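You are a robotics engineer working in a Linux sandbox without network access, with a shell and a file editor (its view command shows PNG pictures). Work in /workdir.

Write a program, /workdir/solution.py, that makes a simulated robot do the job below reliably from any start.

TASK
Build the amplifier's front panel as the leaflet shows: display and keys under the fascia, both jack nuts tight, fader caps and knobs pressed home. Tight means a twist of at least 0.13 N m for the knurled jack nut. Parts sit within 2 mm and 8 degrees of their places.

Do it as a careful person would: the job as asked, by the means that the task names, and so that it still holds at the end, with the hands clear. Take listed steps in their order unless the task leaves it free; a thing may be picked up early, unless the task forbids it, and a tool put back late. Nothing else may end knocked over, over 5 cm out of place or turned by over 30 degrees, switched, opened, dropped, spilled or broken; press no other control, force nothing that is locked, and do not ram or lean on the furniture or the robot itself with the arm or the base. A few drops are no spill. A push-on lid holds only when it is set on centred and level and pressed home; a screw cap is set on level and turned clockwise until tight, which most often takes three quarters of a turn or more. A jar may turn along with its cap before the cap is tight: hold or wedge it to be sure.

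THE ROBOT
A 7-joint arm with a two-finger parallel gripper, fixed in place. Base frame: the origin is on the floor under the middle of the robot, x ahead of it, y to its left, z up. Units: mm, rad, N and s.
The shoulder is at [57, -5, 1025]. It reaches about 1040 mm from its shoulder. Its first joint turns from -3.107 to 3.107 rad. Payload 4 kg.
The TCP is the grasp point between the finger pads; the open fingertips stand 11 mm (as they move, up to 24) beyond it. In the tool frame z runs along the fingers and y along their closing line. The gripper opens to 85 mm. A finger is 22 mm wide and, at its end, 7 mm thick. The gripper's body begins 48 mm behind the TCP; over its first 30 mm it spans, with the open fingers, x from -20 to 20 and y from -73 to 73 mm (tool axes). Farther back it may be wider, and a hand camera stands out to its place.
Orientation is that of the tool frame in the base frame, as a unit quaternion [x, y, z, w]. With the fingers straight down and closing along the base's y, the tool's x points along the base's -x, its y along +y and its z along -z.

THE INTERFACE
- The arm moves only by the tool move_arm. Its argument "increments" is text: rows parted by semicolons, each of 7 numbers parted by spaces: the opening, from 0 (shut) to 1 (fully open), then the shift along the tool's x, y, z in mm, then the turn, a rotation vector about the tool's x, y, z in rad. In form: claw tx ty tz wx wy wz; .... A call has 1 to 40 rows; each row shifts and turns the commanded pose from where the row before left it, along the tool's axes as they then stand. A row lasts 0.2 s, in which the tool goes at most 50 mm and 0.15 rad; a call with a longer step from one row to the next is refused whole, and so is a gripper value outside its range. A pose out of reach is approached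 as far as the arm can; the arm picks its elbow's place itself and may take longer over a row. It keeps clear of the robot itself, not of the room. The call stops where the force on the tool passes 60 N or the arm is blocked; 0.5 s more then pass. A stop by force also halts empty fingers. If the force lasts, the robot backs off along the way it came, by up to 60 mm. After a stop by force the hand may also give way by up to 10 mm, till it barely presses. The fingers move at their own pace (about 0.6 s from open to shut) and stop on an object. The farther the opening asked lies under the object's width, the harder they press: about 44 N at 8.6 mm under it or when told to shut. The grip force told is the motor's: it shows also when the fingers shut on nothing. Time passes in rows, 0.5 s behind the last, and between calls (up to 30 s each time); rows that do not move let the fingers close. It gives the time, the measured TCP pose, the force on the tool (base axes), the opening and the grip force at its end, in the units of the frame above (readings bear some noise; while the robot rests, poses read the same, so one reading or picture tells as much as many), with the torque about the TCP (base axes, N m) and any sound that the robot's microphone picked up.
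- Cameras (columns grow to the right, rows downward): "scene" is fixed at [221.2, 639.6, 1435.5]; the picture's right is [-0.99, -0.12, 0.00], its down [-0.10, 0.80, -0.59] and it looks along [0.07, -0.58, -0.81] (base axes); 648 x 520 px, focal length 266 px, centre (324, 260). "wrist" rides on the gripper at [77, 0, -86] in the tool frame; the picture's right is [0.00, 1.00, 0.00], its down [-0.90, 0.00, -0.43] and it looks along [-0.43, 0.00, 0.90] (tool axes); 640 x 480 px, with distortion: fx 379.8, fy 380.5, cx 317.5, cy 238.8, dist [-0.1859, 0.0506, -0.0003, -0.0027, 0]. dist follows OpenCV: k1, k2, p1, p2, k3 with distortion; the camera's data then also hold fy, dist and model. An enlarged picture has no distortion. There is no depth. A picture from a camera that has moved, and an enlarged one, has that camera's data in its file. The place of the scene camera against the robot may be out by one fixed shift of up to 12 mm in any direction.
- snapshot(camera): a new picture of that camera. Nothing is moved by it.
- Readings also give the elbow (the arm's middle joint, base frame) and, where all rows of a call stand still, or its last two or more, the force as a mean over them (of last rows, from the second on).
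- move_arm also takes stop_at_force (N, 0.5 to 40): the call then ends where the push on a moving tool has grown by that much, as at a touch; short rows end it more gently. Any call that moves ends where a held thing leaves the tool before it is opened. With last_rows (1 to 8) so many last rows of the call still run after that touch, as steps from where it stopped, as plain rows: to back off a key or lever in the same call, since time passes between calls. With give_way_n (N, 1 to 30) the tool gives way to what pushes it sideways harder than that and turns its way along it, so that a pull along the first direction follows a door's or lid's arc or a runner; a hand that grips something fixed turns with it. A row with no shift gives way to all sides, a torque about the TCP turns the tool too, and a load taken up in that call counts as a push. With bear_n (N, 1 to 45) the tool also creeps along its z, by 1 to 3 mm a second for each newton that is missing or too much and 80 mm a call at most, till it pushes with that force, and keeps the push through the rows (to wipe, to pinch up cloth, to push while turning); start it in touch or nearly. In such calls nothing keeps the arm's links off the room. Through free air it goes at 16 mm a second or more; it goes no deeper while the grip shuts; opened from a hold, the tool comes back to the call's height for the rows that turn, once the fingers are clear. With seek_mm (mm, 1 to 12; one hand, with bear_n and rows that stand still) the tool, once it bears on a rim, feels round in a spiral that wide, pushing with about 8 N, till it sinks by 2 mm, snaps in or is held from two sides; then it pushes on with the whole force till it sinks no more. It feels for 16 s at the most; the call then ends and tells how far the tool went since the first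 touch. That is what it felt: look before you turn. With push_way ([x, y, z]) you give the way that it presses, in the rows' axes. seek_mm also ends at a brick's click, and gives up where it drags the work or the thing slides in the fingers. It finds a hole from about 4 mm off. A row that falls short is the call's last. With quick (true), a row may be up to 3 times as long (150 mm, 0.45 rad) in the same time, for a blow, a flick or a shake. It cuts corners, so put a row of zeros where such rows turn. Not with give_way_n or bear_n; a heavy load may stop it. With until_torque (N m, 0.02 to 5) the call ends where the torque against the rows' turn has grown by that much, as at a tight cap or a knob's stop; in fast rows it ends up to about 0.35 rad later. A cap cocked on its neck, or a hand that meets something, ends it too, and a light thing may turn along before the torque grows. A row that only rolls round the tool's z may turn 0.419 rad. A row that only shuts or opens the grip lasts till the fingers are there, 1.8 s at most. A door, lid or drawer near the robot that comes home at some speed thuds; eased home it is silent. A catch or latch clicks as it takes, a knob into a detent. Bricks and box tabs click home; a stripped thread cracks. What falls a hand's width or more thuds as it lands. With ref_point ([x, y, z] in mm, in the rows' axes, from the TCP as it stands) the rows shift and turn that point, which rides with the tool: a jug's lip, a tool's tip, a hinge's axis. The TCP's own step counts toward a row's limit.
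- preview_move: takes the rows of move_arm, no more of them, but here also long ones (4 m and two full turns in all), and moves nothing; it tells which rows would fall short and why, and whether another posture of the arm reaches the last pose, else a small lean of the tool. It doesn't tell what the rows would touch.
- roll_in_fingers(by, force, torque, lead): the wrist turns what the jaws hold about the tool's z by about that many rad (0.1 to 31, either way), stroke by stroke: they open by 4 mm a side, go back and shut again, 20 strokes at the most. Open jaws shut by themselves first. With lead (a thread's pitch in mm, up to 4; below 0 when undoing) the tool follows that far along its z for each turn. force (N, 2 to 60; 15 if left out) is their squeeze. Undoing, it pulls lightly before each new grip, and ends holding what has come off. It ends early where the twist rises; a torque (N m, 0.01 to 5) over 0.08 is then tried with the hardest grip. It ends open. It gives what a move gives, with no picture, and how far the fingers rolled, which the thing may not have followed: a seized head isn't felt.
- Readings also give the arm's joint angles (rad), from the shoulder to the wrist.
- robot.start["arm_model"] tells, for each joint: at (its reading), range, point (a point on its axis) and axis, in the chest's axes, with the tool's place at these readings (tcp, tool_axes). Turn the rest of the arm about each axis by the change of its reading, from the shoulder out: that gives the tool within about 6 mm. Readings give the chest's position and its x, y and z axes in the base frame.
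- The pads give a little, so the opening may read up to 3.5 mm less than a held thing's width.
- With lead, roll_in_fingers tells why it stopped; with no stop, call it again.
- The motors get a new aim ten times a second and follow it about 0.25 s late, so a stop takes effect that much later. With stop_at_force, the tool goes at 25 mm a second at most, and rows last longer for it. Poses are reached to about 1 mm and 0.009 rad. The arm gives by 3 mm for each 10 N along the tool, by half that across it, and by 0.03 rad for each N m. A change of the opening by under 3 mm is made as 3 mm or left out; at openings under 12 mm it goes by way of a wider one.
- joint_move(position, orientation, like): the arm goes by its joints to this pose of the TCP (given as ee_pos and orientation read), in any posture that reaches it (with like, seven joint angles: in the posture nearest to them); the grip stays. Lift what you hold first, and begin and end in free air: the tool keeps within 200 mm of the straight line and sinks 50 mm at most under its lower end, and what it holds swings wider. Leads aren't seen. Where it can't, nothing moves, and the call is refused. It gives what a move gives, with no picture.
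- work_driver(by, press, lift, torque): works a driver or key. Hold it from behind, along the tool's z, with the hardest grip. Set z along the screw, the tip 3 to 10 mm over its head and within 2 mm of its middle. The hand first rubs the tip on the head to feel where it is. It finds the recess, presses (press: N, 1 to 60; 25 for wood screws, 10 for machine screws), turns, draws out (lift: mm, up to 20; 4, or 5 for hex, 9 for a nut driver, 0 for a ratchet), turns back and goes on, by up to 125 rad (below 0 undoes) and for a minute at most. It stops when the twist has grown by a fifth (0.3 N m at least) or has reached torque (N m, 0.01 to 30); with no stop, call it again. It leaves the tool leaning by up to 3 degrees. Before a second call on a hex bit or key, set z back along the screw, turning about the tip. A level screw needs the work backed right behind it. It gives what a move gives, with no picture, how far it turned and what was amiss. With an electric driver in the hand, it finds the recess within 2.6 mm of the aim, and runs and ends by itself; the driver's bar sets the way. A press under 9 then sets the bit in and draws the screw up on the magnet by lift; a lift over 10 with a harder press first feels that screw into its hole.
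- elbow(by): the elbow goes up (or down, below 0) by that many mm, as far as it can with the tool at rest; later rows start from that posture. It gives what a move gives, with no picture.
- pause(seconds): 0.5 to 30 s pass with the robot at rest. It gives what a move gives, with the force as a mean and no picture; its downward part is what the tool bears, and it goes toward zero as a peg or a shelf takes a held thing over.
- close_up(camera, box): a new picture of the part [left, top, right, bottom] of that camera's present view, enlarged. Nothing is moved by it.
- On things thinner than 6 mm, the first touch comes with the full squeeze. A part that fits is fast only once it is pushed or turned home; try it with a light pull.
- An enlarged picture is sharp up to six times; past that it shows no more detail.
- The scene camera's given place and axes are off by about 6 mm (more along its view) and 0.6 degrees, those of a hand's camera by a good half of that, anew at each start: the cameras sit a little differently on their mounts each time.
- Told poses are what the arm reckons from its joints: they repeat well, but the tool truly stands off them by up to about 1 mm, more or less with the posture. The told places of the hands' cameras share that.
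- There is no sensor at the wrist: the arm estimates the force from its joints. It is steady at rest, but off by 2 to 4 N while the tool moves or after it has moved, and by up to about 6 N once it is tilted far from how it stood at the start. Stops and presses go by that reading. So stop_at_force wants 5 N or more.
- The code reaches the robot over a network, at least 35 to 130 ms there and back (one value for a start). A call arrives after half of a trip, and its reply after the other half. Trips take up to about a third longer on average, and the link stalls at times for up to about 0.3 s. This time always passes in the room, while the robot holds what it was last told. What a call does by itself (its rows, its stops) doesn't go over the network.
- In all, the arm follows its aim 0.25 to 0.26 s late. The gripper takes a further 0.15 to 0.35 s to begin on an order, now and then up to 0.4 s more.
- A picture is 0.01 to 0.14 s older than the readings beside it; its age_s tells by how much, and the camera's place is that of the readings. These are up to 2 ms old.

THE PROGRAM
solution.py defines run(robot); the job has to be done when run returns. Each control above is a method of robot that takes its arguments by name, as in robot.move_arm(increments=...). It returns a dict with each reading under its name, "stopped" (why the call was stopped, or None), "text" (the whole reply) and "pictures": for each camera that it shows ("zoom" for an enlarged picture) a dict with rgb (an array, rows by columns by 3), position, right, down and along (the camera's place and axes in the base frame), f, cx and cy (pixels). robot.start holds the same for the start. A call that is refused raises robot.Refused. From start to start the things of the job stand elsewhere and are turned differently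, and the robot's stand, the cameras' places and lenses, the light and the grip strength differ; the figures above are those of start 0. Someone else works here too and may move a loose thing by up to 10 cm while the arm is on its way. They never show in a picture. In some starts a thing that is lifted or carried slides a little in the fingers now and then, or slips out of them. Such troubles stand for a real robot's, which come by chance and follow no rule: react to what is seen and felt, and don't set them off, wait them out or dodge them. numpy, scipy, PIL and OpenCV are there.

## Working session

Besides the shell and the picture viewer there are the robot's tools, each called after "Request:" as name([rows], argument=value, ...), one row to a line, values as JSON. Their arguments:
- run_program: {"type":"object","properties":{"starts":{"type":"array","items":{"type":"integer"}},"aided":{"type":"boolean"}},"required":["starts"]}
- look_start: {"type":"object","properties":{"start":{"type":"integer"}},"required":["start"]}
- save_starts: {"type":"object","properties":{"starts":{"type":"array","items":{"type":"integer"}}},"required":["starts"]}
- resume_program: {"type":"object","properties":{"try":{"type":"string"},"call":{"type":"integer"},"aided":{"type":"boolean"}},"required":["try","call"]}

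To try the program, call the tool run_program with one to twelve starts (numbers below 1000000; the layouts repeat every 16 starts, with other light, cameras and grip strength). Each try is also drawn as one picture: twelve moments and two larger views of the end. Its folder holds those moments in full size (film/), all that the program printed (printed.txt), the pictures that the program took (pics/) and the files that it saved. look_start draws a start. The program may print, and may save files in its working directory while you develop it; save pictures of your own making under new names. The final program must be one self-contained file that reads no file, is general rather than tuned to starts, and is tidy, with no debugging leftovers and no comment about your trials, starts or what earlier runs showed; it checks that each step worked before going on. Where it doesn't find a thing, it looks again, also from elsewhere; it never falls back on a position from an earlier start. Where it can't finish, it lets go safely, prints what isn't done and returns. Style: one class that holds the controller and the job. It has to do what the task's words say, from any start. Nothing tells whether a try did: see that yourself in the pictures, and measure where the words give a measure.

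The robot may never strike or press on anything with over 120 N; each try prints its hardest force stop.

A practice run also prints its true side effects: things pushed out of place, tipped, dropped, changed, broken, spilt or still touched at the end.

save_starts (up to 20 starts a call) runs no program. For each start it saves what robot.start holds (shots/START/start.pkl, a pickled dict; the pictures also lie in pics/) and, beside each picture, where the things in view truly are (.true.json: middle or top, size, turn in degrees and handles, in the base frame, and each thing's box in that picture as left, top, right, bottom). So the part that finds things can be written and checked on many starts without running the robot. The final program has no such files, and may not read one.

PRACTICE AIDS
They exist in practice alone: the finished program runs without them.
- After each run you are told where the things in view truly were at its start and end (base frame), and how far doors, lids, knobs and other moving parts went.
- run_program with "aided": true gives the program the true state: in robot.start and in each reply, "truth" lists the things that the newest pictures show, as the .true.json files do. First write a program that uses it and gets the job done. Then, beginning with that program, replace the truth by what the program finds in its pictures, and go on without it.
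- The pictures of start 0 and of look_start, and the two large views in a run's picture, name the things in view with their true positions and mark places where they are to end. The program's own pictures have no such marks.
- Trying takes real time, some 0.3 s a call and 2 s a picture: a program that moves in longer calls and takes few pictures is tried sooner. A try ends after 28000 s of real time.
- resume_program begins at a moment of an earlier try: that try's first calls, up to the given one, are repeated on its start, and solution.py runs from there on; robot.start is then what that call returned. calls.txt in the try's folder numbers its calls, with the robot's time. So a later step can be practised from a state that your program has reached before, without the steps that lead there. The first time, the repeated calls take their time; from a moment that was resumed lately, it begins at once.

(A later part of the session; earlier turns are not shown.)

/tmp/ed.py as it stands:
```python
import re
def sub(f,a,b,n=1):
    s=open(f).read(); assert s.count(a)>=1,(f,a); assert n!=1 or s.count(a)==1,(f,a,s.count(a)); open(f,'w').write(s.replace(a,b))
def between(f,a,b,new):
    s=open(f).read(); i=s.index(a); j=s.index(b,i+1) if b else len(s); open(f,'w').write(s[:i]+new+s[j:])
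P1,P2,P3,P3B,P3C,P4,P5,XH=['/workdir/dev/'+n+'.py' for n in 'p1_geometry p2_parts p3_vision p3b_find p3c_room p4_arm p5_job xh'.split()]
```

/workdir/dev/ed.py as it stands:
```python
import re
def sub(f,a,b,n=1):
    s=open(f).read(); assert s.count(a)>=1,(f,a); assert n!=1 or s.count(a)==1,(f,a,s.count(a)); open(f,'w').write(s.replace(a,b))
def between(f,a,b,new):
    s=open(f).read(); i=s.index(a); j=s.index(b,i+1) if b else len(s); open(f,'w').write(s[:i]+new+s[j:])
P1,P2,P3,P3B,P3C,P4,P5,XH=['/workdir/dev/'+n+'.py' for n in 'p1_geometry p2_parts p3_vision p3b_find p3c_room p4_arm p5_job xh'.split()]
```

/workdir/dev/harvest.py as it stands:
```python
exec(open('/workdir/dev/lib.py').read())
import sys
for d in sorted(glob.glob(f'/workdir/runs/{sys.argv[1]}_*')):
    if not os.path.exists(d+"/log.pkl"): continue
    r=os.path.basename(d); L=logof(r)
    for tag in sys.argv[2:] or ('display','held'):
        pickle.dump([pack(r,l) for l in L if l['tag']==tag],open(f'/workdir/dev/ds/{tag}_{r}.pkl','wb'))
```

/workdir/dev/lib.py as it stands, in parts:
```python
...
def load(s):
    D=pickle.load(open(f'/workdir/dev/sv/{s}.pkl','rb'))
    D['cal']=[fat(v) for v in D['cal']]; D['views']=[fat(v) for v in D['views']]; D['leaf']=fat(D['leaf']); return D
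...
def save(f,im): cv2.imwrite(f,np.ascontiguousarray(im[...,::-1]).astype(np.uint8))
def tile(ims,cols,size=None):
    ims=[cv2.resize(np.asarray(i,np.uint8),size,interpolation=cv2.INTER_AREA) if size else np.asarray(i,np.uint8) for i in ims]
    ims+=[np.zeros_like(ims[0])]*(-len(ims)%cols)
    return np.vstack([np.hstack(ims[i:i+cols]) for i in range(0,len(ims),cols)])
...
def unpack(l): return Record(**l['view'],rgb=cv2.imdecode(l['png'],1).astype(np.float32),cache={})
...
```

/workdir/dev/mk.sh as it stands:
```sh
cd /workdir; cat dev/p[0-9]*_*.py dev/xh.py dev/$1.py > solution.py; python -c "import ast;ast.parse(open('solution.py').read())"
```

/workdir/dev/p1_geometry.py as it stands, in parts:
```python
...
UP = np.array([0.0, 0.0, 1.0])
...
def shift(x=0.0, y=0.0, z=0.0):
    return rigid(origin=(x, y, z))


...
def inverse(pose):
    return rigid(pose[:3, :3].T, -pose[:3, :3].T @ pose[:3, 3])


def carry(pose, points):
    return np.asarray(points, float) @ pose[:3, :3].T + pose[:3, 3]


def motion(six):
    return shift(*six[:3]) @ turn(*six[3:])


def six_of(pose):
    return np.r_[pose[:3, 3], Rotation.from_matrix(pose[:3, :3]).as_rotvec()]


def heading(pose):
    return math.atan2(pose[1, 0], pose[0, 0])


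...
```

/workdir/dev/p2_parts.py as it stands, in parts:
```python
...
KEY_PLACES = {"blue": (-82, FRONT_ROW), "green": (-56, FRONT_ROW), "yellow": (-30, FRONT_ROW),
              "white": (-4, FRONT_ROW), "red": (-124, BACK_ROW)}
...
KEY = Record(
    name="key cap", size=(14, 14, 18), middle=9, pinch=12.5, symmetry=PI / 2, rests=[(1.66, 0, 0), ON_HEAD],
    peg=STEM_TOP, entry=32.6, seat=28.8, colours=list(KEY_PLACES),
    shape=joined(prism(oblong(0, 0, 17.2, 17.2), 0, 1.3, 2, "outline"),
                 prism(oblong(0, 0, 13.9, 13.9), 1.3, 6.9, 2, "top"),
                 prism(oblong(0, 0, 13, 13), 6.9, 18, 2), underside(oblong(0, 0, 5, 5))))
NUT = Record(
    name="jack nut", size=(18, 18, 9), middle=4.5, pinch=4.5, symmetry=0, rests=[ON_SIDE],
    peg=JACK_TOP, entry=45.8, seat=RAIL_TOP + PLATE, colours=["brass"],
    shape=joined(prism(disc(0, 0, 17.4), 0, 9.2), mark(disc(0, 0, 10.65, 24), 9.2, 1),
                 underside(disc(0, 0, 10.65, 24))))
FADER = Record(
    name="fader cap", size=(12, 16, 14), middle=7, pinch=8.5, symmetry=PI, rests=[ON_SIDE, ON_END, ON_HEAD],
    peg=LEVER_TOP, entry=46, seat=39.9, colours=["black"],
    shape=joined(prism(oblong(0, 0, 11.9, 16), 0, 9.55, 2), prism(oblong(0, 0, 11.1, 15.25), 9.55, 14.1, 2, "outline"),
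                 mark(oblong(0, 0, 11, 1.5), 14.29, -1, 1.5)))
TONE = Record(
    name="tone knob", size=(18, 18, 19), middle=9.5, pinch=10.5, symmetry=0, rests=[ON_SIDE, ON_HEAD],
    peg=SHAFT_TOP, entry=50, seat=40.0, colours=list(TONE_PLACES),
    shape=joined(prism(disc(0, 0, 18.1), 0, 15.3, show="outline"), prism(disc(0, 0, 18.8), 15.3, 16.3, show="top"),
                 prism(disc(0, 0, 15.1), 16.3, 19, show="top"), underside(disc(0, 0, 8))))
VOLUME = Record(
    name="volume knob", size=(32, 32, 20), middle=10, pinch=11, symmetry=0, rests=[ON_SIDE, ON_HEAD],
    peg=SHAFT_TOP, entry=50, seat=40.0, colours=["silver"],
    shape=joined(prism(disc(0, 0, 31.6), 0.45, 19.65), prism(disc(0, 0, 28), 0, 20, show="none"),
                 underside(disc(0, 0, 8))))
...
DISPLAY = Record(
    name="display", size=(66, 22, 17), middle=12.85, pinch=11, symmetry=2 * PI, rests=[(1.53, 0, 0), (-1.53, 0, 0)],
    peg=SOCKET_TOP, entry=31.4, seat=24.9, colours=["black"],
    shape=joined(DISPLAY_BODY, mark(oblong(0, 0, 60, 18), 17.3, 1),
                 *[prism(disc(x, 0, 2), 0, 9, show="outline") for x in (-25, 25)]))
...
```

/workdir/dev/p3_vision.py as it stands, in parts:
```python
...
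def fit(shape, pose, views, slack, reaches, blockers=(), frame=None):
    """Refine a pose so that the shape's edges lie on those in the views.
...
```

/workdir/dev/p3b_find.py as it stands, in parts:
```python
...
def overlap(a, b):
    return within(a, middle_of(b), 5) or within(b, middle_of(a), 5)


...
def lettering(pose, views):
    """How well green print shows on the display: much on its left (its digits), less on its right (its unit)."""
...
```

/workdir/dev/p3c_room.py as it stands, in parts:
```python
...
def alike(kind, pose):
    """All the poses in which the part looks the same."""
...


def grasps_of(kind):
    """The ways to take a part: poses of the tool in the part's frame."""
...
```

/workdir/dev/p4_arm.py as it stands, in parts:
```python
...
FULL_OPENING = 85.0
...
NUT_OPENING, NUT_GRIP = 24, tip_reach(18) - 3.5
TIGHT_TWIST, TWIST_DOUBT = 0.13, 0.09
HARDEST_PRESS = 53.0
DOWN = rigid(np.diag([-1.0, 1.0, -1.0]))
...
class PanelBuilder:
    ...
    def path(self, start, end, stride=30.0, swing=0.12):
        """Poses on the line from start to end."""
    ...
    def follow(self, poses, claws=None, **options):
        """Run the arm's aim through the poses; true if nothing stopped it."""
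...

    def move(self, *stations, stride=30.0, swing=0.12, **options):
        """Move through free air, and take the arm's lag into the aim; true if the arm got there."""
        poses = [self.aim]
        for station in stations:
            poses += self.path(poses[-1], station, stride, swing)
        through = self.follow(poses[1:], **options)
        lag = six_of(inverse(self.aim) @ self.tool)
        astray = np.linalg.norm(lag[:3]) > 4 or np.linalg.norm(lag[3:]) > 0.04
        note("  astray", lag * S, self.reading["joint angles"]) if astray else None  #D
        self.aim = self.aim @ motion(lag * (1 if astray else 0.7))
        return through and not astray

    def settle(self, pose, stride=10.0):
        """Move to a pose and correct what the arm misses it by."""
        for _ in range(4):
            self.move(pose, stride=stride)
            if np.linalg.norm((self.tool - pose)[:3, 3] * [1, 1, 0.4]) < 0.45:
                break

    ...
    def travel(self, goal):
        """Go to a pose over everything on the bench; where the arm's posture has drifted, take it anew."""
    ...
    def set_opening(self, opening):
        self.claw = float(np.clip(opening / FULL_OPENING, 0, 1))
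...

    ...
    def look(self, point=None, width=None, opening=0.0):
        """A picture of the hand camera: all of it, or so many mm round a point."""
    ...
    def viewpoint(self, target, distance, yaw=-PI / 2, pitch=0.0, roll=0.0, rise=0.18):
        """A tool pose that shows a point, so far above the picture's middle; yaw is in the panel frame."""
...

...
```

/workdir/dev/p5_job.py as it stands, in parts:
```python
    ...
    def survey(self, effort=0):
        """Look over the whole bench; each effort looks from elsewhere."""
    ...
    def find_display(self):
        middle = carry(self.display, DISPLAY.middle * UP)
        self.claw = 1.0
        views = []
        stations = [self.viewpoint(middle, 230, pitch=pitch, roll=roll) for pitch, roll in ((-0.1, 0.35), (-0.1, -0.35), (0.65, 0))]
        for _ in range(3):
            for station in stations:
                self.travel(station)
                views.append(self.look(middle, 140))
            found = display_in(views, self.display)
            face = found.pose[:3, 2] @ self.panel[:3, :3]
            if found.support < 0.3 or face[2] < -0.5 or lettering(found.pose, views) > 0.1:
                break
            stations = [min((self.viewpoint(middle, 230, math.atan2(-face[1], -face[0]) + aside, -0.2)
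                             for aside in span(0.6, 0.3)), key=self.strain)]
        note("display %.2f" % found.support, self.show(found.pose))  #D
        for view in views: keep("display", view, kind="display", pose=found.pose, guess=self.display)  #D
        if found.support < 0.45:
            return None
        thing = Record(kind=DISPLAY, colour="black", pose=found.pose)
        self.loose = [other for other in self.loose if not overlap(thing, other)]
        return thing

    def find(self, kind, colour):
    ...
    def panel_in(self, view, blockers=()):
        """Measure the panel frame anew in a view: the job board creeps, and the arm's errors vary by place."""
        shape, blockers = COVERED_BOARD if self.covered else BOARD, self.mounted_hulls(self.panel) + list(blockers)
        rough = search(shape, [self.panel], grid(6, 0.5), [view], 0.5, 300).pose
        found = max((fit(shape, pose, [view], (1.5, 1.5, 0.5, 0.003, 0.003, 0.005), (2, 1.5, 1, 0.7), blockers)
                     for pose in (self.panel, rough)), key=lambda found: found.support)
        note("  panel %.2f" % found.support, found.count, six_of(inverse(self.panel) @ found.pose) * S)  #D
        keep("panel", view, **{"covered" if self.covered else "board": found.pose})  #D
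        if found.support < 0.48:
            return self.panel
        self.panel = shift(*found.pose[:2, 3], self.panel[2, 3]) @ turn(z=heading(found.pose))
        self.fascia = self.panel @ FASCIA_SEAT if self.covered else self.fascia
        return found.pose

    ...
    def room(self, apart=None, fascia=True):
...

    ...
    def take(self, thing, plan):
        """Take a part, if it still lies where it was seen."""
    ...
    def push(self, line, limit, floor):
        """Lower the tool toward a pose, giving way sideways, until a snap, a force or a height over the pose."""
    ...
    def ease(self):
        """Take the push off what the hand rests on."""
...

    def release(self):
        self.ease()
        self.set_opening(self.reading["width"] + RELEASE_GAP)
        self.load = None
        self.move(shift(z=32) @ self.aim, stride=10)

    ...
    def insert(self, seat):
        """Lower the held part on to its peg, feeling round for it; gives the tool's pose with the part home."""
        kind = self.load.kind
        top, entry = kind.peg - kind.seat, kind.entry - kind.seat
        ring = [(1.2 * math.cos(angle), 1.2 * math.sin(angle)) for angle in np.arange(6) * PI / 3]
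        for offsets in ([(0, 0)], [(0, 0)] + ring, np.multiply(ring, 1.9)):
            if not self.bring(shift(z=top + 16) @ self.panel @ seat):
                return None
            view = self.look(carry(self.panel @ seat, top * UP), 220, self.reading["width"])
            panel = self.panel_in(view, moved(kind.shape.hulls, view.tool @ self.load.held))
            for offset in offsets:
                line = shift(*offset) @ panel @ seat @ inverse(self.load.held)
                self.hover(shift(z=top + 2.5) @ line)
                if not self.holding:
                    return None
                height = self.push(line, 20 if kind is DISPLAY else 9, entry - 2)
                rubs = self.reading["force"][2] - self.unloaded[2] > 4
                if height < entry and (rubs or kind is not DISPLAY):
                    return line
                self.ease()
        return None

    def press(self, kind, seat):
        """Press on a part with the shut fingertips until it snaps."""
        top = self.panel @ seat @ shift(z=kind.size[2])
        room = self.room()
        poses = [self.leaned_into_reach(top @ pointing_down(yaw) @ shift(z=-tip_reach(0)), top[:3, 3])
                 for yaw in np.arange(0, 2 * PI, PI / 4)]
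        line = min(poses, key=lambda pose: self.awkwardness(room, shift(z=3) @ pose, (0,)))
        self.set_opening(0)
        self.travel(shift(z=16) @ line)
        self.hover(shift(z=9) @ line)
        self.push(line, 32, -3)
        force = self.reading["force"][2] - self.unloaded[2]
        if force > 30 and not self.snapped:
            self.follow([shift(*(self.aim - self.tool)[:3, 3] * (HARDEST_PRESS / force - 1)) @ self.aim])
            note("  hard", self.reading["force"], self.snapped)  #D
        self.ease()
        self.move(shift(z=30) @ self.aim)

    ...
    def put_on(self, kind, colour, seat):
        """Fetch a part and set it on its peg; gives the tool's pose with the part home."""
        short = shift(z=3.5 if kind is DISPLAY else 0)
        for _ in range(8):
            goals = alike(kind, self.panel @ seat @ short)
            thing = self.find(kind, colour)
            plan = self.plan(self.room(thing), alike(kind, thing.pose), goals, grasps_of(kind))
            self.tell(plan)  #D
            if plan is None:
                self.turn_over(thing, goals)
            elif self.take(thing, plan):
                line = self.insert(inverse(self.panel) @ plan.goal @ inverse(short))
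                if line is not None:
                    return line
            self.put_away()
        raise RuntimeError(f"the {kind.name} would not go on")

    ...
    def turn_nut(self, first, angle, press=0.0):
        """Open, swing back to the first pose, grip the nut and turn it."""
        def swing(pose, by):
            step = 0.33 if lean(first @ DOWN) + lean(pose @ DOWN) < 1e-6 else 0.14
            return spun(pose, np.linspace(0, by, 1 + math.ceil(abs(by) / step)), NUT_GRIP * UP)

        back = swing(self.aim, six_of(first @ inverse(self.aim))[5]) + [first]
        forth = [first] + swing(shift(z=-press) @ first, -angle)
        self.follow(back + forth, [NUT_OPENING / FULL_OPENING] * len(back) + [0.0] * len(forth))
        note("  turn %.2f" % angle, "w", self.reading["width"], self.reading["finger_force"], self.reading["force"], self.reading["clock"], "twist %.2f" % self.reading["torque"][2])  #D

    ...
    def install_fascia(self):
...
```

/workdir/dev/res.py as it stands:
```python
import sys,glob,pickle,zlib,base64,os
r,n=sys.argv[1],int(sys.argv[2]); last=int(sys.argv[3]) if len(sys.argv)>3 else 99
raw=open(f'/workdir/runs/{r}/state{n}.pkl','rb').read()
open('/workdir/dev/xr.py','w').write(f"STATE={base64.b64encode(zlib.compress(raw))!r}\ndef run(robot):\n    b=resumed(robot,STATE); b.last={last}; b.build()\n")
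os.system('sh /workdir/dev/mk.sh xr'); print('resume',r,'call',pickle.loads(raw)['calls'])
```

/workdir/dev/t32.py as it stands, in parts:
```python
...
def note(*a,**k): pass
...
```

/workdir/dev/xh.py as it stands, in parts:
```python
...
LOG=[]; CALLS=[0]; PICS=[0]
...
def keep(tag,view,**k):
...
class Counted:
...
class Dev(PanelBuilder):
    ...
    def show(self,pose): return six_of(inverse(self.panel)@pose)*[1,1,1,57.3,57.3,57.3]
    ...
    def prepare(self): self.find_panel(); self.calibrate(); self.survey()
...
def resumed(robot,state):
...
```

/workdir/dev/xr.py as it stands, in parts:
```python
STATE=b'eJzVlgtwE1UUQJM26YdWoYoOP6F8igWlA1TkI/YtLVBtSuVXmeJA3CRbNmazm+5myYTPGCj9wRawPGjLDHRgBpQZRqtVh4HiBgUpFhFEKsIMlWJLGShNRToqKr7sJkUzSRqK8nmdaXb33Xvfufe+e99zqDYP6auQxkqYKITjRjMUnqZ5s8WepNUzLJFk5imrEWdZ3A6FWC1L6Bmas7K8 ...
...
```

```bash
cd /workdir && python - <<'E'
exec(open('/workdir/dev/ed.py').read())
between(P4,"    def move(self, *stations","    def settle(",'''    def arrived(self):
        """Whether the tool, in free air, has got to its aim; the aim takes up what it lags by."""
        lag = six_of(inverse(self.aim) @ self.tool)
        astray = np.linalg.norm(lag[:3]) > 4 or np.linalg.norm(lag[3:]) > 0.04
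        note("  astray", lag * S, self.reading["joint angles"]) if astray else None  #D
        self.aim = self.aim @ motion(lag * (1 if astray else 0.7))
        return not astray

    def move(self, *stations, stride=30.0, swing=0.12, **options):
        """Move through free air; true if the arm got there."""
        poses = [self.aim]
        for station in stations:
            poses += self.path(poses[-1], station, stride, swing)
        return self.follow(poses[1:], **options) and self.arrived()

''')
sub(P5,'''        back = swing(self.aim, six_of(first @ inverse(self.aim))[5]) + [first]
        forth = [first] + swing(shift(z=-press) @ first, -angle)
        self.follow(back + forth, [NUT_OPENING / FULL_OPENING] * len(back) + [0.0] * len(forth))
''','''        self.claw = NUT_OPENING / FULL_OPENING
        self.follow(swing(self.aim, six_of(first @ inverse(self.aim))[5]) + [first])
        note("  lag", six_of(inverse(first) @ self.tool) * S, end="")  #D
        if not self.arrived():
            self.settle(first)
        forth = [first] + swing(shift(z=-press) @ first, -angle)
        self.follow([first] + forth, [self.claw] + [0.0] * len(forth))
''')
sub(P5,"            for _ in range(3):\n                self.turn_nut(first, angle)","            for _ in range(3 * tight):\n                self.turn_nut(first, angle)")
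sub(P5,'''        found = max((fit(shape, pose, [view], (1.5, 1.5, 0.5, 0.003, 0.003, 0.005), (2, 1.5, 1, 0.7), blockers)
                     for pose in (self.panel, rough)), key=lambda found: found.support)
''','''        near, far = [fit(shape, pose, [view], (1.5, 1.5, 0.5, 0.003, 0.003, 0.005), (2, 1.5, 1, 0.7), blockers)
                     for pose in (self.panel, rough)]
        found = far if far.support > near.support + 0.1 else near
''')
sub(P5,'''        for offsets in ([(0, 0)], [(0, 0)] + ring, np.multiply(ring, 1.9)):
''','''        for offsets, leeway in (([(0, 0)], 0), ([(0, 0)] + ring, 0), (np.multiply([(0, 0)] + ring, 1.9), 0.8)):
''')
sub(P5,"if height < entry and (rubs","if height < entry + leeway and (rubs")
sub(P5,'thing = Record(kind=DISPLAY, colour="black", pose=found.pose)','thing = Record(kind=DISPLAY, colour="black", pose=found.pose, merit=lettering(found.pose, views))')
sub(P5,"            if plan is None:\n                self.turn_over","            if plan is None or thing.merit < 0.1:\n                self.turn_over")
E
grep -n "def between" -A6 dev/ed.py; sed -n '/def arrived/,/def way_over/p' dev/p4_arm.py | tail -14
python dev/res.py 022_start62 17; python - <<'E'
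s=open('/workdir/dev/xr.py').read().split('\n')[0]
open('/workdir/dev/xe.py','w').write(s+'''
def hard(robot):
    b=resumed(robot,STATE); b.aim=b.tool; b.claw=0.0; way=(-b.aim[2,:3]).tolist()
    def rep(t): note(t,b.reading['stopped'],b.reading['ee_pos'],b.reading['force'],b.snapped,b.reading['clock'])
    b.snapped=False; rep('start')
    b.follow([b.aim]*10,bear_n=45,push_way=way); rep('bear'); note(b.reading['text'][:300])
    b.follow([shift(z=-k)@b.aim for k in range(1,11)],bear_n=45,push_way=way); rep('down1')
    b.follow([shift(z=-2*k)@b.aim for k in range(1,8)],bear_n=45,push_way=way); rep('down2')
    for k in range(4):
        if not b.follow(b.path(b.aim,shift(z=-3)@b.aim,1.5)): break
        rep('plain')
    rep('end'); b.move(shift(z=40)@b.aim); rep('up'); b.move(shift(z=40)@b.aim); rep('up')
def drops(robot):
    b=Dev(Counted(robot)); b.prepare(); rng=np.random.default_rng(int(abs(b.panel[0,3])*100))
    todo=[(KEY,c) for c in KEY_PLACES]+[(DISPLAY,'black')]; lo=-150
    if heading(b.panel)>-0.3 or heading(b.panel)<-1.3:
        b.install_fascia(); b.survey(); lo=-30
        todo=[(NUT,'brass'),(FADER,'black'),(TONE,'blue'),(FADER,'black'),(VOLUME,'silver'),(TONE,'red'),(FADER,'black'),(TONE,'green'),(NUT,'brass')]
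    fresh=list(b.loose); disp=b.display
    for kind,colour in todo:
        b.loose=list(fresh); b.display=disp
        thing=b.find(kind,colour); fresh=[t for t in fresh if not overlap(t,thing)]
        goal=b.panel@shift(rng.uniform(lo,lo+150),rng.uniform(-45,35) if b.covered or rng.random()<.75 else rng.uniform(-150,-60),95)
        plan=b.plan(b.room(thing),alike(kind,thing.pose),alike(kind,goal),grasps_of(kind))
        if not plan or not b.take(thing,plan): continue
        b.travel(plan.goal@inverse(b.load.held)); b.set_opening(85); b.load=None; b.follow([b.aim]*8)
        note('== dropped',colour,kind.name,b.show(goal)[:2],'log',len(LOG))
        b.survey()
        views=[]
        for pitch,roll in ((-0.1,0.35),(-0.1,-0.35),(0.65,0)):
            b.travel(b.viewpoint(carry(goal,-65*UP),230,pitch=pitch,roll=roll)); keep('lost',b.look(carry(goal,-65*UP),130),kind=kind.name,colour=colour,panel=b.panel,covered_=b.covered,fascia_=b.fascia)
def run(robot):
    hard(robot) if robot.start['clock']>0 else drops(robot)
''')
E
sh dev/mk.sh xe
```

```text
4:def between(f,a,b,new):
5-    s=open(f).read(); i=s.index(a); j=s.index(b,i+1) if b else len(s); open(f,'w').write(s[:i]+new+s[j:])
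6-P1,P2,P3,P3B,P3C,P4,P5,XH=['/workdir/dev/'+n+'.py' for n in 'p1_geometry p2_parts p3_vision p3b_find p3c_room p4_arm p5_job xh'.split()]
        """Move through free air; true if the arm got there."""
        poses = [self.aim]
        for station in stations:
            poses += self.path(poses[-1], station, stride, swing)
        return self.follow(poses[1:], **options) and self.arrived()

    def settle(self, pose, stride=10.0):
        """Move to a pose and correct what the arm misses it by."""
        for _ in range(4):
            self.move(pose, stride=stride)
            if np.linalg.norm((self.tool - pose)[:3, 3] * [1, 1, 0.4]) < 0.45:
                break

    def way_over(self, goal, height):
resume 022_start62 call 672
```

Request:
run_program(starts=[1029,1019,1015,1022,1034,1014,1052], aided=true)

```text
start 1029: the program ran to its end; ended at 378 s after 242 calls; force stops 0; side effects: none; picture: runs/026_start1029/film.png
truly, at the start (base frame, mm): fascia plate middle [529.0, 132.0, 766.0], turned -51.0 degrees; display module middle [383.0, 434.0, 758.0], turned 31.0 degrees; key cap middle [448.0, 466.0, 758.0], turned -56.0 degrees; key cap middle [480.0, 428.0, 758.0], turned -51.0 degrees; key cap middle [512.0, 389.0, 758.0], turned -46.0 degrees; key cap middle [422.0, 412.0, 758.0], turned -56.0 degrees; key cap middle [453.0, 374.0, 758.0], turned -51.0 degrees; knurled jack nut middle [346.0, 370.0, 753.0], turned -51.0 degrees; knurled jack nut middle [380.0, 334.0, 753.0], turned 22.0 degrees; fader cap middle [386.0, 156.0, 756.0], turned -55.0 degrees; fader cap middle [421.0, 114.0, 756.0], turned -51.0 degrees; fader cap middle [456.0, 71.0, 756.0], turned -47.0 degrees; fader cap middle [491.0, 29.0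, 756.0], turned -55.0 degrees; fader cap middle [519.0, 5.0, 756.0], turned 154.0 degrees; tone knob middle [730.0, 6.0, 758.0], turned -51.0 degrees; tone knob middle [756.0, -57.0, 758.0], turned -51.0 degrees
truly, at the end (base frame, mm): fascia plate middle [529.0, 132.0, 766.0], turned -51.0 degrees; display module middle [613.0, 348.0, 765.0], turned 22.0 degrees; key cap middle [605.0, 391.0, 749.0], turned -63.0 degrees; key cap middle [596.0, 262.0, 781.0], turned -157.0 degrees; key cap middle [523.0, 303.0, 785.0], turned 40.0 degrees; key cap middle [656.0, 350.0, 749.0], turned 127.0 degrees; key cap middle [558.0, 174.0, 759.0], turned -167.0 degrees; knurled jack nut middle [346.0, 370.0, 753.0], turned -51.0 degrees; knurled jack nut middle [380.0, 334.0, 753.0], turned 22.0 degrees; fader cap middle [386.0, 156.0, 756.0], turned -55.0 degrees; fader cap middle [421.0, 114.0, 756.0], turned -51.0 degrees; fader cap middle [491.0, 29.0, 756.0], turned -55.0 degrees; volume knob middle [804.0, 56.0, 759.0], turned 156.0 degrees; blue job board middle [556.0, 154.0, 749.0], turned -51.0 degrees; control board middle [630.0, 214.0, 776.0], turned -51.0 degrees; front panel leaflet middle [789.0, 359.0, 873.0], turned -49.0 degrees

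start 1019: the program ran to its end; ended at 353 s after 237 calls; force stops 0; side effects: none; picture: runs/026_start1019/film.png
truly, at the start (base frame, mm): fascia plate middle [560.0, 258.0, 766.0], turned -41.0 degrees; display module middle [419.0, 392.0, 758.0], turned 56.0 degrees; key cap middle [462.0, 542.0, 758.0], turned -41.0 degrees; key cap middle [500.0, 509.0, 758.0], turned -36.0 degrees; key cap middle [407.0, 517.0, 758.0], turned -46.0 degrees; key cap middle [445.0, 484.0, 758.0], turned -41.0 degrees; knurled jack nut middle [349.0, 460.0, 753.0], turned -79.0 degrees; knurled jack nut middle [389.0, 420.0, 753.0], turned -41.0 degrees; fader cap middle [423.0, 276.0, 756.0], turned 23.0 degrees; fader cap middle [444.0, 244.0, 756.0], turned 104.0 degrees; fader cap middle [481.0, 237.0, 756.0], turned -141.0 degrees; fader cap middle [550.0, 163.0, 756.0], turned 157.0 degrees; fader cap middle [582.0, 137.0, 756.0], turned -32.0 degrees; tone knob middle [779.0, 167.0, 758.0], turned -41.0 degrees; tone knob middle [815.0, 110.0, 758.0], turned -41.0 degrees; tone knob middle [738.0, 97.0, 758.0], turned -41.0 degrees
truly, at the end (base frame, mm): fascia plate middle [560.0, 258.0, 766.0], turned -41.0 degrees; display module middle [574.0, 424.0, 785.0], turned -41.0 degrees; key cap middle [472.0, 524.0, 758.0], turned -45.0 degrees; key cap middle [481.0, 345.0, 761.0], turned -39.0 degrees; key cap middle [680.0, 448.0, 748.0], turned 97.0 degrees; key cap middle [648.0, 379.0, 790.0], turned -42.0 degrees; key cap middle [515.0, 325.0, 758.0], turned -45.0 degrees; knurled jack nut middle [349.0, 460.0, 753.0], turned -79.0 degrees; fader cap middle [423.0, 276.0, 756.0], turned 23.0 degrees; fader cap middle [444.0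, 244.0, 756.0], turned 104.0 degrees; fader cap middle [481.0, 237.0, 756.0], turned -141.0 degrees; fader cap middle [550.0, 163.0, 756.0], turned 157.0 degrees; fader cap middle [582.0, 137.0, 756.0], turned -32.0 degrees; tone knob middle [779.0, 167.0, 758.0], turned -41.0 degrees; tone knob middle [815.0, 110.0, 758.0], turned -41.0 degrees; tone knob middle [738.0, 97.0, 758.0], turned -41.0 degrees

start 1015: the program ran to its end; ended at 364 s after 243 calls; force stops 0; side effects: none; picture: runs/026_start1015/film.png
truly, at the start (base frame, mm): fascia plate middle [564.0, 163.0, 766.0], turned -42.0 degrees; display module middle [358.0, 157.0, 753.0], turned -70.0 degrees; key cap middle [432.0, 482.0, 758.0], turned -47.0 degrees; key cap middle [469.0, 448.0, 758.0], turned -42.0 degrees; key cap middle [507.0, 415.0, 758.0], turned -37.0 degrees; key cap middle [414.0, 424.0, 758.0], turned -47.0 degrees; key cap middle [451.0, 391.0, 758.0], turned -42.0 degrees; knurled jack nut middle [346.0, 370.0, 753.0], turned -42.0 degrees; knurled jack nut middle [377.0, 337.0, 753.0], turned -75.0 degrees; fader cap middle [433.0, 156.0, 756.0], turned -116.0 degrees; fader cap middle [483.0, 128.0, 756.0], turned 128.0 degrees; fader cap middle [500.0, 92.0, 756.0], turned -38.0 degrees; fader cap middle [542.0, 56.0, 756.0], turned -46.0 degrees; fader cap middle [589.0, 34.0, 756.0], turned -41.0 degrees; tone knob middle [782.0, 70.0, 758.0], turned -42.0 degrees; tone knob middle [817.0, 12.0, 758.0], turned -42.0 degrees
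truly, at the end (base frame, mm): fascia plate middle [564.0, 163.0, 766.0], turned -42.0 degrees; display module middle [522.0, 274.0, 758.0], turned -46.0 degrees; key cap middle [544.0, 168.0, 761.0], turned -40.0 degrees; key cap middle [561.0, 302.0, 787.0], turned 69.0 degrees; key cap middle [560.0, 334.0, 782.0], turned 59.0 degrees; key cap middle [602.0, 304.0, 782.0], turned -39.0 degrees; key cap middle [739.0, 340.0, 748.0], turned 149.0 degrees; knurled jack nut middle [346.0, 370.0, 753.0], turned -42.0 degrees; knurled jack nut middle [377.0, 337.0, 753.0], turned -75.0 degrees; fader cap middle [433.0, 156.0, 756.0], turned -116.0 degrees; fader cap middle [483.0, 128.0, 756.0], turned 128.0 degrees; fader cap middle [500.0, 92.0, 756.0], turned -38.0 degrees; fader cap middle [542.0, 56.0, 756.0], turned -46.0 degrees; fader cap middle [589.0, 34.0, 756.0], turned -41.0 degrees; tone knob middle [782.0, 70.0, 758.0], turned -42.0 degrees; tone knob middle [817.0, 12.0, 758.0], turned -42.0 degrees

start 1022: the program ran to its end; ended at 368 s after 244 calls; force stops 0; side effects: none; picture: runs/026_start1022/film.png
truly, at the start (base frame, mm): fascia plate middle [574.0, 240.0, 766.0], turned -45.0 degrees; display module middle [305.0, 324.0, 754.0], turned 67.0 degrees; key cap middle [477.0, 572.0, 758.0], turned -125.0 degrees; key cap middle [495.0, 530.0, 758.0], turned -45.0 degrees; key cap middle [531.0, 495.0, 758.0], turned -40.0 degrees; key cap middle [455.0, 512.0, 758.0], turned 82.0 degrees; key cap middle [474.0, 473.0, 758.0], turned -45.0 degrees; knurled jack nut middle [368.0, 459.0, 753.0], turned -45.0 degrees; knurled jack nut middle [434.0, 418.0, 753.0], turned -86.0 degrees; fader cap middle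 [439.0, 260.0, 756.0], turned -48.0 degrees; fader cap middle [465.0, 242.0, 756.0], turned -79.0 degrees; fader cap middle [507.0, 173.0, 756.0], turned -41.0 degrees; fader cap middle [546.0, 134.0, 756.0], turned -49.0 degrees; fader cap middle [578.0, 111.0, 756.0], turned 36.0 degrees; tone knob middle [787.0, 135.0, 758.0], turned -45.0 degrees; tone knob middle [827.0, 63.0, 758.0], turned 7.0 degrees
truly, at the end (base frame, mm): fascia plate middle [574.0, 240.0, 766.0], turned -45.0 degrees; display module middle [529.0, 258.0, 761.0], turned -63.0 degrees; key cap middle [685.0, 450.0, 748.0], turned -29.0 degrees; key cap middle [609.0, 392.0, 782.0], turned -44.0 degrees; key cap middle [666.0, 491.0, 748.0], turned -25.0 degrees; key cap middle [642.0, 335.0, 783.0], turned -50.0 degrees; key cap middle [733.0, 466.0, 748.0], turned -48.0 degrees; knurled jack nut middle [368.0, 459.0, 753.0], turned -45.0 degrees; knurled jack nut middle [434.0, 418.0, 753.0], turned -86.0 degrees; fader cap middle [439.0, 260.0, 756.0], turned -48.0 degrees; fader cap middle [465.0, 242.0, 756.0], turned -79.0 degrees; fader cap middle [507.0, 173.0, 756.0], turned -41.0 degrees; fader cap middle [546.0, 134.0, 756.0], turned -49.0 degrees; fader cap middle [578.0, 111.0, 756.0], turned 36.0 degrees; tone knob middle [787.0, 135.0, 758.0], turned -45.0 degrees; tone knob middle [827.0, 63.0, 758.0], turned 7.0 degrees

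start 1034: the program ran to its end; ended at 581 s after 387 calls; force stops 0; side effects: none; picture: runs/026_start1034/film.png
truly, at the start (base frame, mm): fascia plate middle [373.0, -329.0, 766.0], turned -96.0 degrees; display module middle [376.0, -7.0, 758.0], turned 99.0 degrees; key cap middle [555.0, -37.0, 758.0], turned -101.0 degrees; key cap middle [550.0, -87.0, 758.0], turned -96.0 degrees; key cap middle [544.0, -136.0, 758.0], turned -91.0 degrees; key cap middle [498.0, -56.0, 758.0], turned -101.0 degrees; key cap middle [501.0, -108.0, 758.0], turned -7.0 degrees; knurled jack nut middle [415.0, -32.0, 753.0], turned -96.0 degrees; knurled jack nut middle [408.0, -96.0, 753.0], turned -96.0 degrees; fader cap middle [290.0, -209.0, 756.0], turned -100.0 degrees; fader cap middle [284.0, -264.0, 756.0], turned -96.0 degrees; fader cap middle [278.0, -319.0, 756.0], turned -92.0 degrees; fader cap middle [272.0, -373.0, 756.0], turned -100.0 degrees; fader cap middle [266.0, -428.0, 756.0], turned -96.0 degrees; tone knob middle [423.0, -561.0, 758.0], turned -96.0 degrees; tone knob middle [396.0, -623.0, 758.0], turned -96.0 degrees
truly, at the end (base frame, mm): fascia plate middle [502.0, -343.0, 802.0], turned -96.0 degrees; display module middle [376.0, -7.0, 758.0], turned 99.0 degrees; key cap middle [555.0, -37.0, 758.0], turned -101.0 degrees; key cap middle [550.0, -87.0, 758.0], turned -96.0 degrees; key cap middle [544.0, -136.0, 758.0], turned -91.0 degrees; key cap middle [498.0, -56.0, 758.0], turned -101.0 degrees; key cap middle [501.0, -108.0, 758.0], turned -7.0 degrees; knurled jack nut middle [495.0, -429.0, 792.0], turned -141.0 degrees; knurled jack nut middle [533.0, -334.0, 792.0], turned -122.0 degrees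; fader cap middle [290.0, -209.0, 756.0], turned -100.0 degrees; fader cap middle [536.0, -354.0, 795.0], turned -99.0 degrees; fader cap middle [496.0, -381.0, 795.0], turned -97.0 degrees; fader cap middle [588.0, -427.0, 747.0], turned -174.0 degrees; tone knob middle [475.0, -444.0, 797.0], turned -95.0 degrees; tone knob middle [515.0, -427.0, 797.0], turned -77.0 degrees; tone knob middle [500.0, -320.0, 797.0], turned -73.0 degrees

start 1014: the program ran to its end; ended at 555 s after 386 calls; force stops 0; side effects: none; picture: runs/026_start1014/film.png
truly, at the start (base frame, mm): fascia plate middle [318.0, 400.0, 766.0], turned -6.0 degrees; display module middle [108.0, 304.0, 758.0], turned -156.0 degrees; key cap middle [27.0, 583.0, 758.0], turned -11.0 degrees; key cap middle [76.0, 578.0, 758.0], turned -6.0 degrees; key cap middle [126.0, 572.0, 758.0], turned -1.0 degrees; key cap middle [45.0, 526.0, 758.0], turned -11.0 degrees; key cap middle [79.0, 517.0, 758.0], turned 81.0 degrees; knurled jack nut middle [21.0, 443.0, 753.0], turned -6.0 degrees; knurled jack nut middle [86.0, 436.0, 753.0], turned -6.0 degrees; fader cap middle [198.0, 317.0, 756.0], turned -10.0 degrees; fader cap middle [253.0, 311.0, 756.0], turned -6.0 degrees; fader cap middle [307.0, 305.0, 756.0], turned -2.0 degrees; fader cap middle [362.0, 299.0, 756.0], turned -10.0 degrees; fader cap middle [417.0, 293.0, 756.0], turned -6.0 degrees; tone knob middle [550.0, 449.0, 758.0], turned -6.0 degrees; tone knob middle [605.0, 429.0, 758.0], turned 80.0 degrees
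truly, at the end (base frame, mm): fascia plate middle [333.0, 529.0, 802.0], turned -6.0 degrees; display module middle [108.0, 304.0, 758.0], turned -156.0 degrees; key cap middle [27.0, 583.0, 758.0], turned -11.0 degrees; key cap middle [76.0, 578.0, 758.0], turned -6.0 degrees; key cap middle [126.0, 572.0, 758.0], turned -1.0 degrees; key cap middle [45.0, 526.0, 758.0], turned -11.0 degrees; key cap middle [79.0, 517.0, 758.0], turned 81.0 degrees; knurled jack nut middle [388.0, 533.0, 792.0], turned -42.0 degrees; knurled jack nut middle [381.0, 441.0, 753.0], turned 38.0 degrees; fader cap middle [198.0, 317.0, 756.0], turned -10.0 degrees; fader cap middle [420.0, 668.0, 747.0], turned 64.0 degrees; fader cap middle [432.0, 507.0, 796.0], turned 72.0 degrees; fader cap middle [362.0, 299.0, 756.0], turned -10.0 degrees; fader cap middle [311.0, 532.0, 795.0], turned -13.0 degrees; tone knob middle [401.0, 520.0, 797.0], turned 9.0 degrees; tone knob middle [428.0, 536.0, 797.0], turned 89.0 degrees

start 1052: the program ran to its end; ended at 640 s after 394 calls; force stops 0; side effects: none; picture: runs/026_start1052/film.png
truly, at the start (base frame, mm): fascia plate middle [382.0, -298.0, 766.0], turned 82.0 degrees; display module middle [245.0, -17.0, 752.0], turned 145.0 degrees; key cap middle [530.0, 30.0, 758.0], turned -95.0 degrees; key cap middle [530.0, -20.0, 758.0], turned -90.0 degrees; key cap middle [531.0, -70.0, 758.0], turned -85.0 degrees; key cap middle [475.0, 4.0, 758.0], turned -95.0 degrees; key cap middle [476.0, -46.0, 758.0], turned -90.0 degrees; knurled jack nut middle [390.0, 19.0, 753.0], turned -90.0 degrees; knurled jack nut middle [381.0, -52.0, 753.0], turned 112.0 degrees; volume knob middle [535.0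, -525.0, 759.0], turned -90.0 degrees; control board middle [513.0, -280.0, 776.0], turned -90.0 degrees; blue job board middle [418.0, -281.0, 749.0], turned -90.0 degrees; polishing cloth middle [500.0, 259.0, 754.0], its own corners [[463.0, 374.0, 741.0], [505.0, 290.0, 741.0], [631.0, 161.0, 741.0], [427.0, 211.0, 741.0]], 35% lying open; front panel leaflet middle [761.0, -338.0, 873.0], turned -85.0 degrees
truly, at the end (base frame, mm): fascia plate middle [513.0, -281.0, 802.0], turned -89.0 degrees; display module middle [245.0, -17.0, 752.0], turned 145.0 degrees; key cap middle [530.0, 30.0, 758.0], turned -95.0 degrees; key cap middle [530.0, -20.0, 758.0], turned -90.0 degrees; key cap middle [531.0, -70.0, 758.0], turned -85.0 degrees; key cap middle [475.0, 4.0, 758.0], turned -95.0 degrees; key cap middle [476.0, -46.0, 758.0], turned -90.0 degrees; knurled jack nut middle [482.0, -324.0, 792.0], turned 54.0 degrees; knurled jack nut middle [514.0, -315.0, 792.0], turned 90.0 degrees; fader cap middle [548.0, -371.0, 795.0], turned -90.0 degrees; fader cap middle [473.0, -374.0, 796.0], turned 60.0 degrees; fader cap middle [445.0, -363.0, 755.0], turned 179.0 degrees; tone knob middle [494.0, -350.0, 797.0], turned -48.0 degrees; tone knob middle [492.0, -274.0, 797.0], turned -70.0 degrees; tone knob middle [648.0, -287.0, 749.0], turned 6.0 degrees; volume knob middle [521.0, -363.0, 804.0], turned -130.0 degrees
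```

Request:
resume_program(try="022_start62", call=737, aided=true)

```text
start 62: the program ran to its end; ended at 1211 s after 7 calls; force stops 1, the hardest at 60 N; side effects: none; picture: runs/027_start62/film.png
truly, at the start (base frame, mm): fascia plate middle [574.0, 240.0, 766.0], turned -45.0 degrees; display module middle [305.0, 324.0, 754.0], turned 67.0 degrees; key cap middle [477.0, 572.0, 758.0], turned -125.0 degrees; key cap middle [495.0, 530.0, 758.0], turned -45.0 degrees; key cap middle [531.0, 495.0, 758.0], turned -40.0 degrees; key cap middle [455.0, 512.0, 758.0], turned 82.0 degrees; key cap middle [474.0, 473.0, 758.0], turned -45.0 degrees; knurled jack nut middle [368.0, 459.0, 753.0], turned -45.0 degrees; knurled jack nut middle [434.0, 418.0, 753.0], turned -86.0 degrees; fader cap middle [439.0, 260.0, 756.0], turned -48.0 degrees; fader cap middle [465.0, 242.0, 756.0], turned -79.0 degrees; fader cap middle [507.0, 173.0, 756.0], turned -41.0 degrees; fader cap middle [546.0, 134.0, 756.0], turned -49.0 degrees; fader cap middle [578.0, 111.0, 756.0], turned 36.0 degrees; tone knob middle [787.0, 135.0, 758.0], turned -45.0 degrees; tone knob middle [827.0, 63.0, 758.0], turned 7.0 degrees
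truly, at the end (base frame, mm): fascia plate middle [667.0, 334.0, 802.0], turned -45.0 degrees; display module middle [630.0, 401.0, 783.0], turned -45.0 degrees; key cap middle [594.0, 436.0, 787.0], turned 135.0 degrees; key cap middle [593.0, 376.0, 787.0], turned -45.0 degrees; key cap middle [612.0, 357.0, 787.0], turned -45.0 degrees; key cap middle [630.0, 339.0, 787.0], turned -45.0 degrees; key cap middle [649.0, 321.0, 787.0], turned -135.0 degrees; knurled jack nut middle [734.0, 236.0, 792.0], turned -116.0 degrees; knurled jack nut middle [569.0, 400.0, 792.0], turned -99.0 degrees; fader cap middle [714.0, 315.0, 796.0], turned -45.0 degrees; fader cap middle [692.0, 327.0, 796.0], turned 135.0 degrees; fader cap middle [737.0, 304.0, 796.0], turned 135.0 degrees; fader cap middle [679.0, 347.0, 796.0], turned -45.0 degrees; fader cap middle [667.0, 370.0, 796.0], turned 135.0 degrees; tone knob middle [670.0, 300.0, 799.0], turned -44.0 degrees; tone knob middle [691.0, 279.0, 799.0], turned -7.0 degrees
```

```bash
cd /workdir; ls runs | tail -12; cat runs/027_start62/notes.txt; ls runs/026_start1029/pics | wc -l; python dev/harvest.py 026 survey lost 2>&1 | tail -3
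```

```text
022_start59
022_start61
022_start62
022_start63
026_start1014
026_start1015
026_start1019
026_start1022
026_start1029
026_start1034
026_start1052
027_start62
start None [755.4, 267.1, 834.8] [-3.9, -0.9, 37.2] False 1198.7
  ** call 673 move_arm stopped in row 10: the arm was blocked; the commanded pose is now the measured one w 0.0 [755.9, 266.8, 836.3]
bear stopped in row 10: the arm was blocked; the commanded pose is now the measured one [755.9, 266.8, 836.3] [-1.9, -1.7, 6.5] False 1201.8
clock: 1201.8
ee_pos: [755.9, 266.8, 836.3]
orientation: [0.997, -0.003, 0.07, -0.026]
force: [-1.9, -1.7, 6.5]
mean force: [-6.84, -2.3, 43.95]
torque: [-0.12, 0.05, 0.0]
width: 0.0
finger_force: 32.9
joint angles: [0.305, 1.192, -0.269, 0.527, 0.265, 1.292, -0.45]
elbow: [434.2, 111.9, 1182.0]
joi
down1 None [755.5, 266.5, 834.5] [-20.7, -7.7, 47.4] True 1204.5
down2 None [755.6, 266.5, 834.5] [-21.6, -8.1, 49.7] True 1206.5
plain None [755.7, 266.5, 834.5] [-23.2, -8.8, 52.9] True 1207.5
  ** call 677 move_arm stopped in row 2: the force on the tool passed its limit at 60 N (the readings are from after the stop); the commanded pose is now the measured one w 0.0 [756.0, 266.2, 835.0]
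end stopped in row 2: the force on the tool passed its limit at 60 N (the readings are from after the stop); the commanded pose is now the measured one [756.0, 266.2, 835.0] [-3.8, -0.9, 9.0] True 1208.8
up None [756.9, 268.1, 872.8] [1.0, -1.2, 0.9] True 1209.8
up None [756.8, 267.4, 912.6] [1.2, 0.3, 2.3] True 1210.8
182
```

```bash
cd /workdir && python - <<'E'
exec(open('/workdir/dev/ed.py').read())
between(P5,"        self.push(line, 32, -3)","        self.ease()\n        self.move(shift(z=30)",'''        touches = self.push(line, 32, -3) > -3
        for sink in (0.0, 1.5):
            if touches and not self.snapped:
                self.follow([shift(z=-sink * row) @ self.aim for row in range(10)], bear_n=HARDEST_PRESS,
                            push_way=(-self.aim[2, :3]).tolist())
                note("  hard", self.reading["force"], self.snapped)  #D
''')
sub(P4,"HARDEST_PRESS = 53.0","HARDEST_PRESS = 45.0")
E
cat > /tmp/t.py <<'E'
exec(open('/workdir/dev/lib.py').read())
ims=[]
for s in (1029,1019,1015,1022,1034,1014):
    D=pickle.load(open(f'/workdir/dev/ds/survey_026_start{s}.pkl','rb')); ims.append(unpack(D[-6]).rgb)
save('/tmp/a.png',tile(ims,3))
for s in (1029,1019,1015,1022,1034,1014,1052):
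    Ls=pickle.load(open(f'/workdir/dev/ds/lost_026_start{s}.pkl','rb')); P=Ls[-1]['panel']
    D=pickle.load(open(f'/workdir/dev/ds/survey_026_start{s}.pkl','rb'))
    seen={}
    for l in D[-6:]+Ls[-9:]:
        for t in l['truth']:
            c=carry(inverse(P),t['centre'])
            if abs(c[0])<190 and c[1]>-175 and max(t['size'])<70: seen[tuple(t['centre'])]='%s(%.0f,%.0f,%.0f)t%d'%(t['name'][:4],*c,t.get('tilt',0))
    print(s,*seen.values())
E
python /tmp/t.py
```

```text
1029 disp(-113,73,17)t149 key (-152,94,1)t180 key (-58,5,33)t96 key (-136,-25,37)t46 key (-87,107,1)t0 key (-14,-81,11)t102 key (-136,-23,37)t40 key (-90,99,1)t0
1019 disp(-98,3,36)t151 key (-115,-118,12)t0 key (-34,91,-1)t96 key (-13,18,41)t0 key (-77,-110,9)t0 key (-87,17,42)t0
1015 disp(-104,-76,11)t2 key (-17,-140,14)t0 key (-94,-29,40)t77 key (-116,-6,35)t180 key (-65,-0,35)t0 key (12,118,1)t96
1022 disp(-43,-149,12)t180 key (-71,96,-1)t96 key (-82,2,33)t0 key (-113,112,-1)t96 key (-19,-15,34)t98 key (-48,142,-1)t96 key (-48,140,-1)t96
1034 knur(86,2,43)t0 knur(-13,30,43)t0 fade(7,35,46)t0 fade(38,-2,46)t0 fade(74,94,-2)t0 tone(103,-16,48)t0 tone(82,22,48)t0 volu(67,-69,10)t180 tone(-23,-4,48)t0 tone(104,-16,48)t0
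1014 knur(54,11,44)t0 knur(58,-81,5)t180 fade(71,149,-1)t0 fade(101,-10,48)t90 fade(-22,2,47)t0 tone(69,-0,49)t0 tone(94,19,49)t0
1052 knur(44,-32,44)t180 knur(35,1,44)t0 fade(91,34,47)t0 fade(94,-41,48)t90 fade(82,-69,7)t90 tone(70,-20,49)t90 tone(-6,-21,49)t0 tone(9,135,1)t90 volu(83,7,56)t90
```

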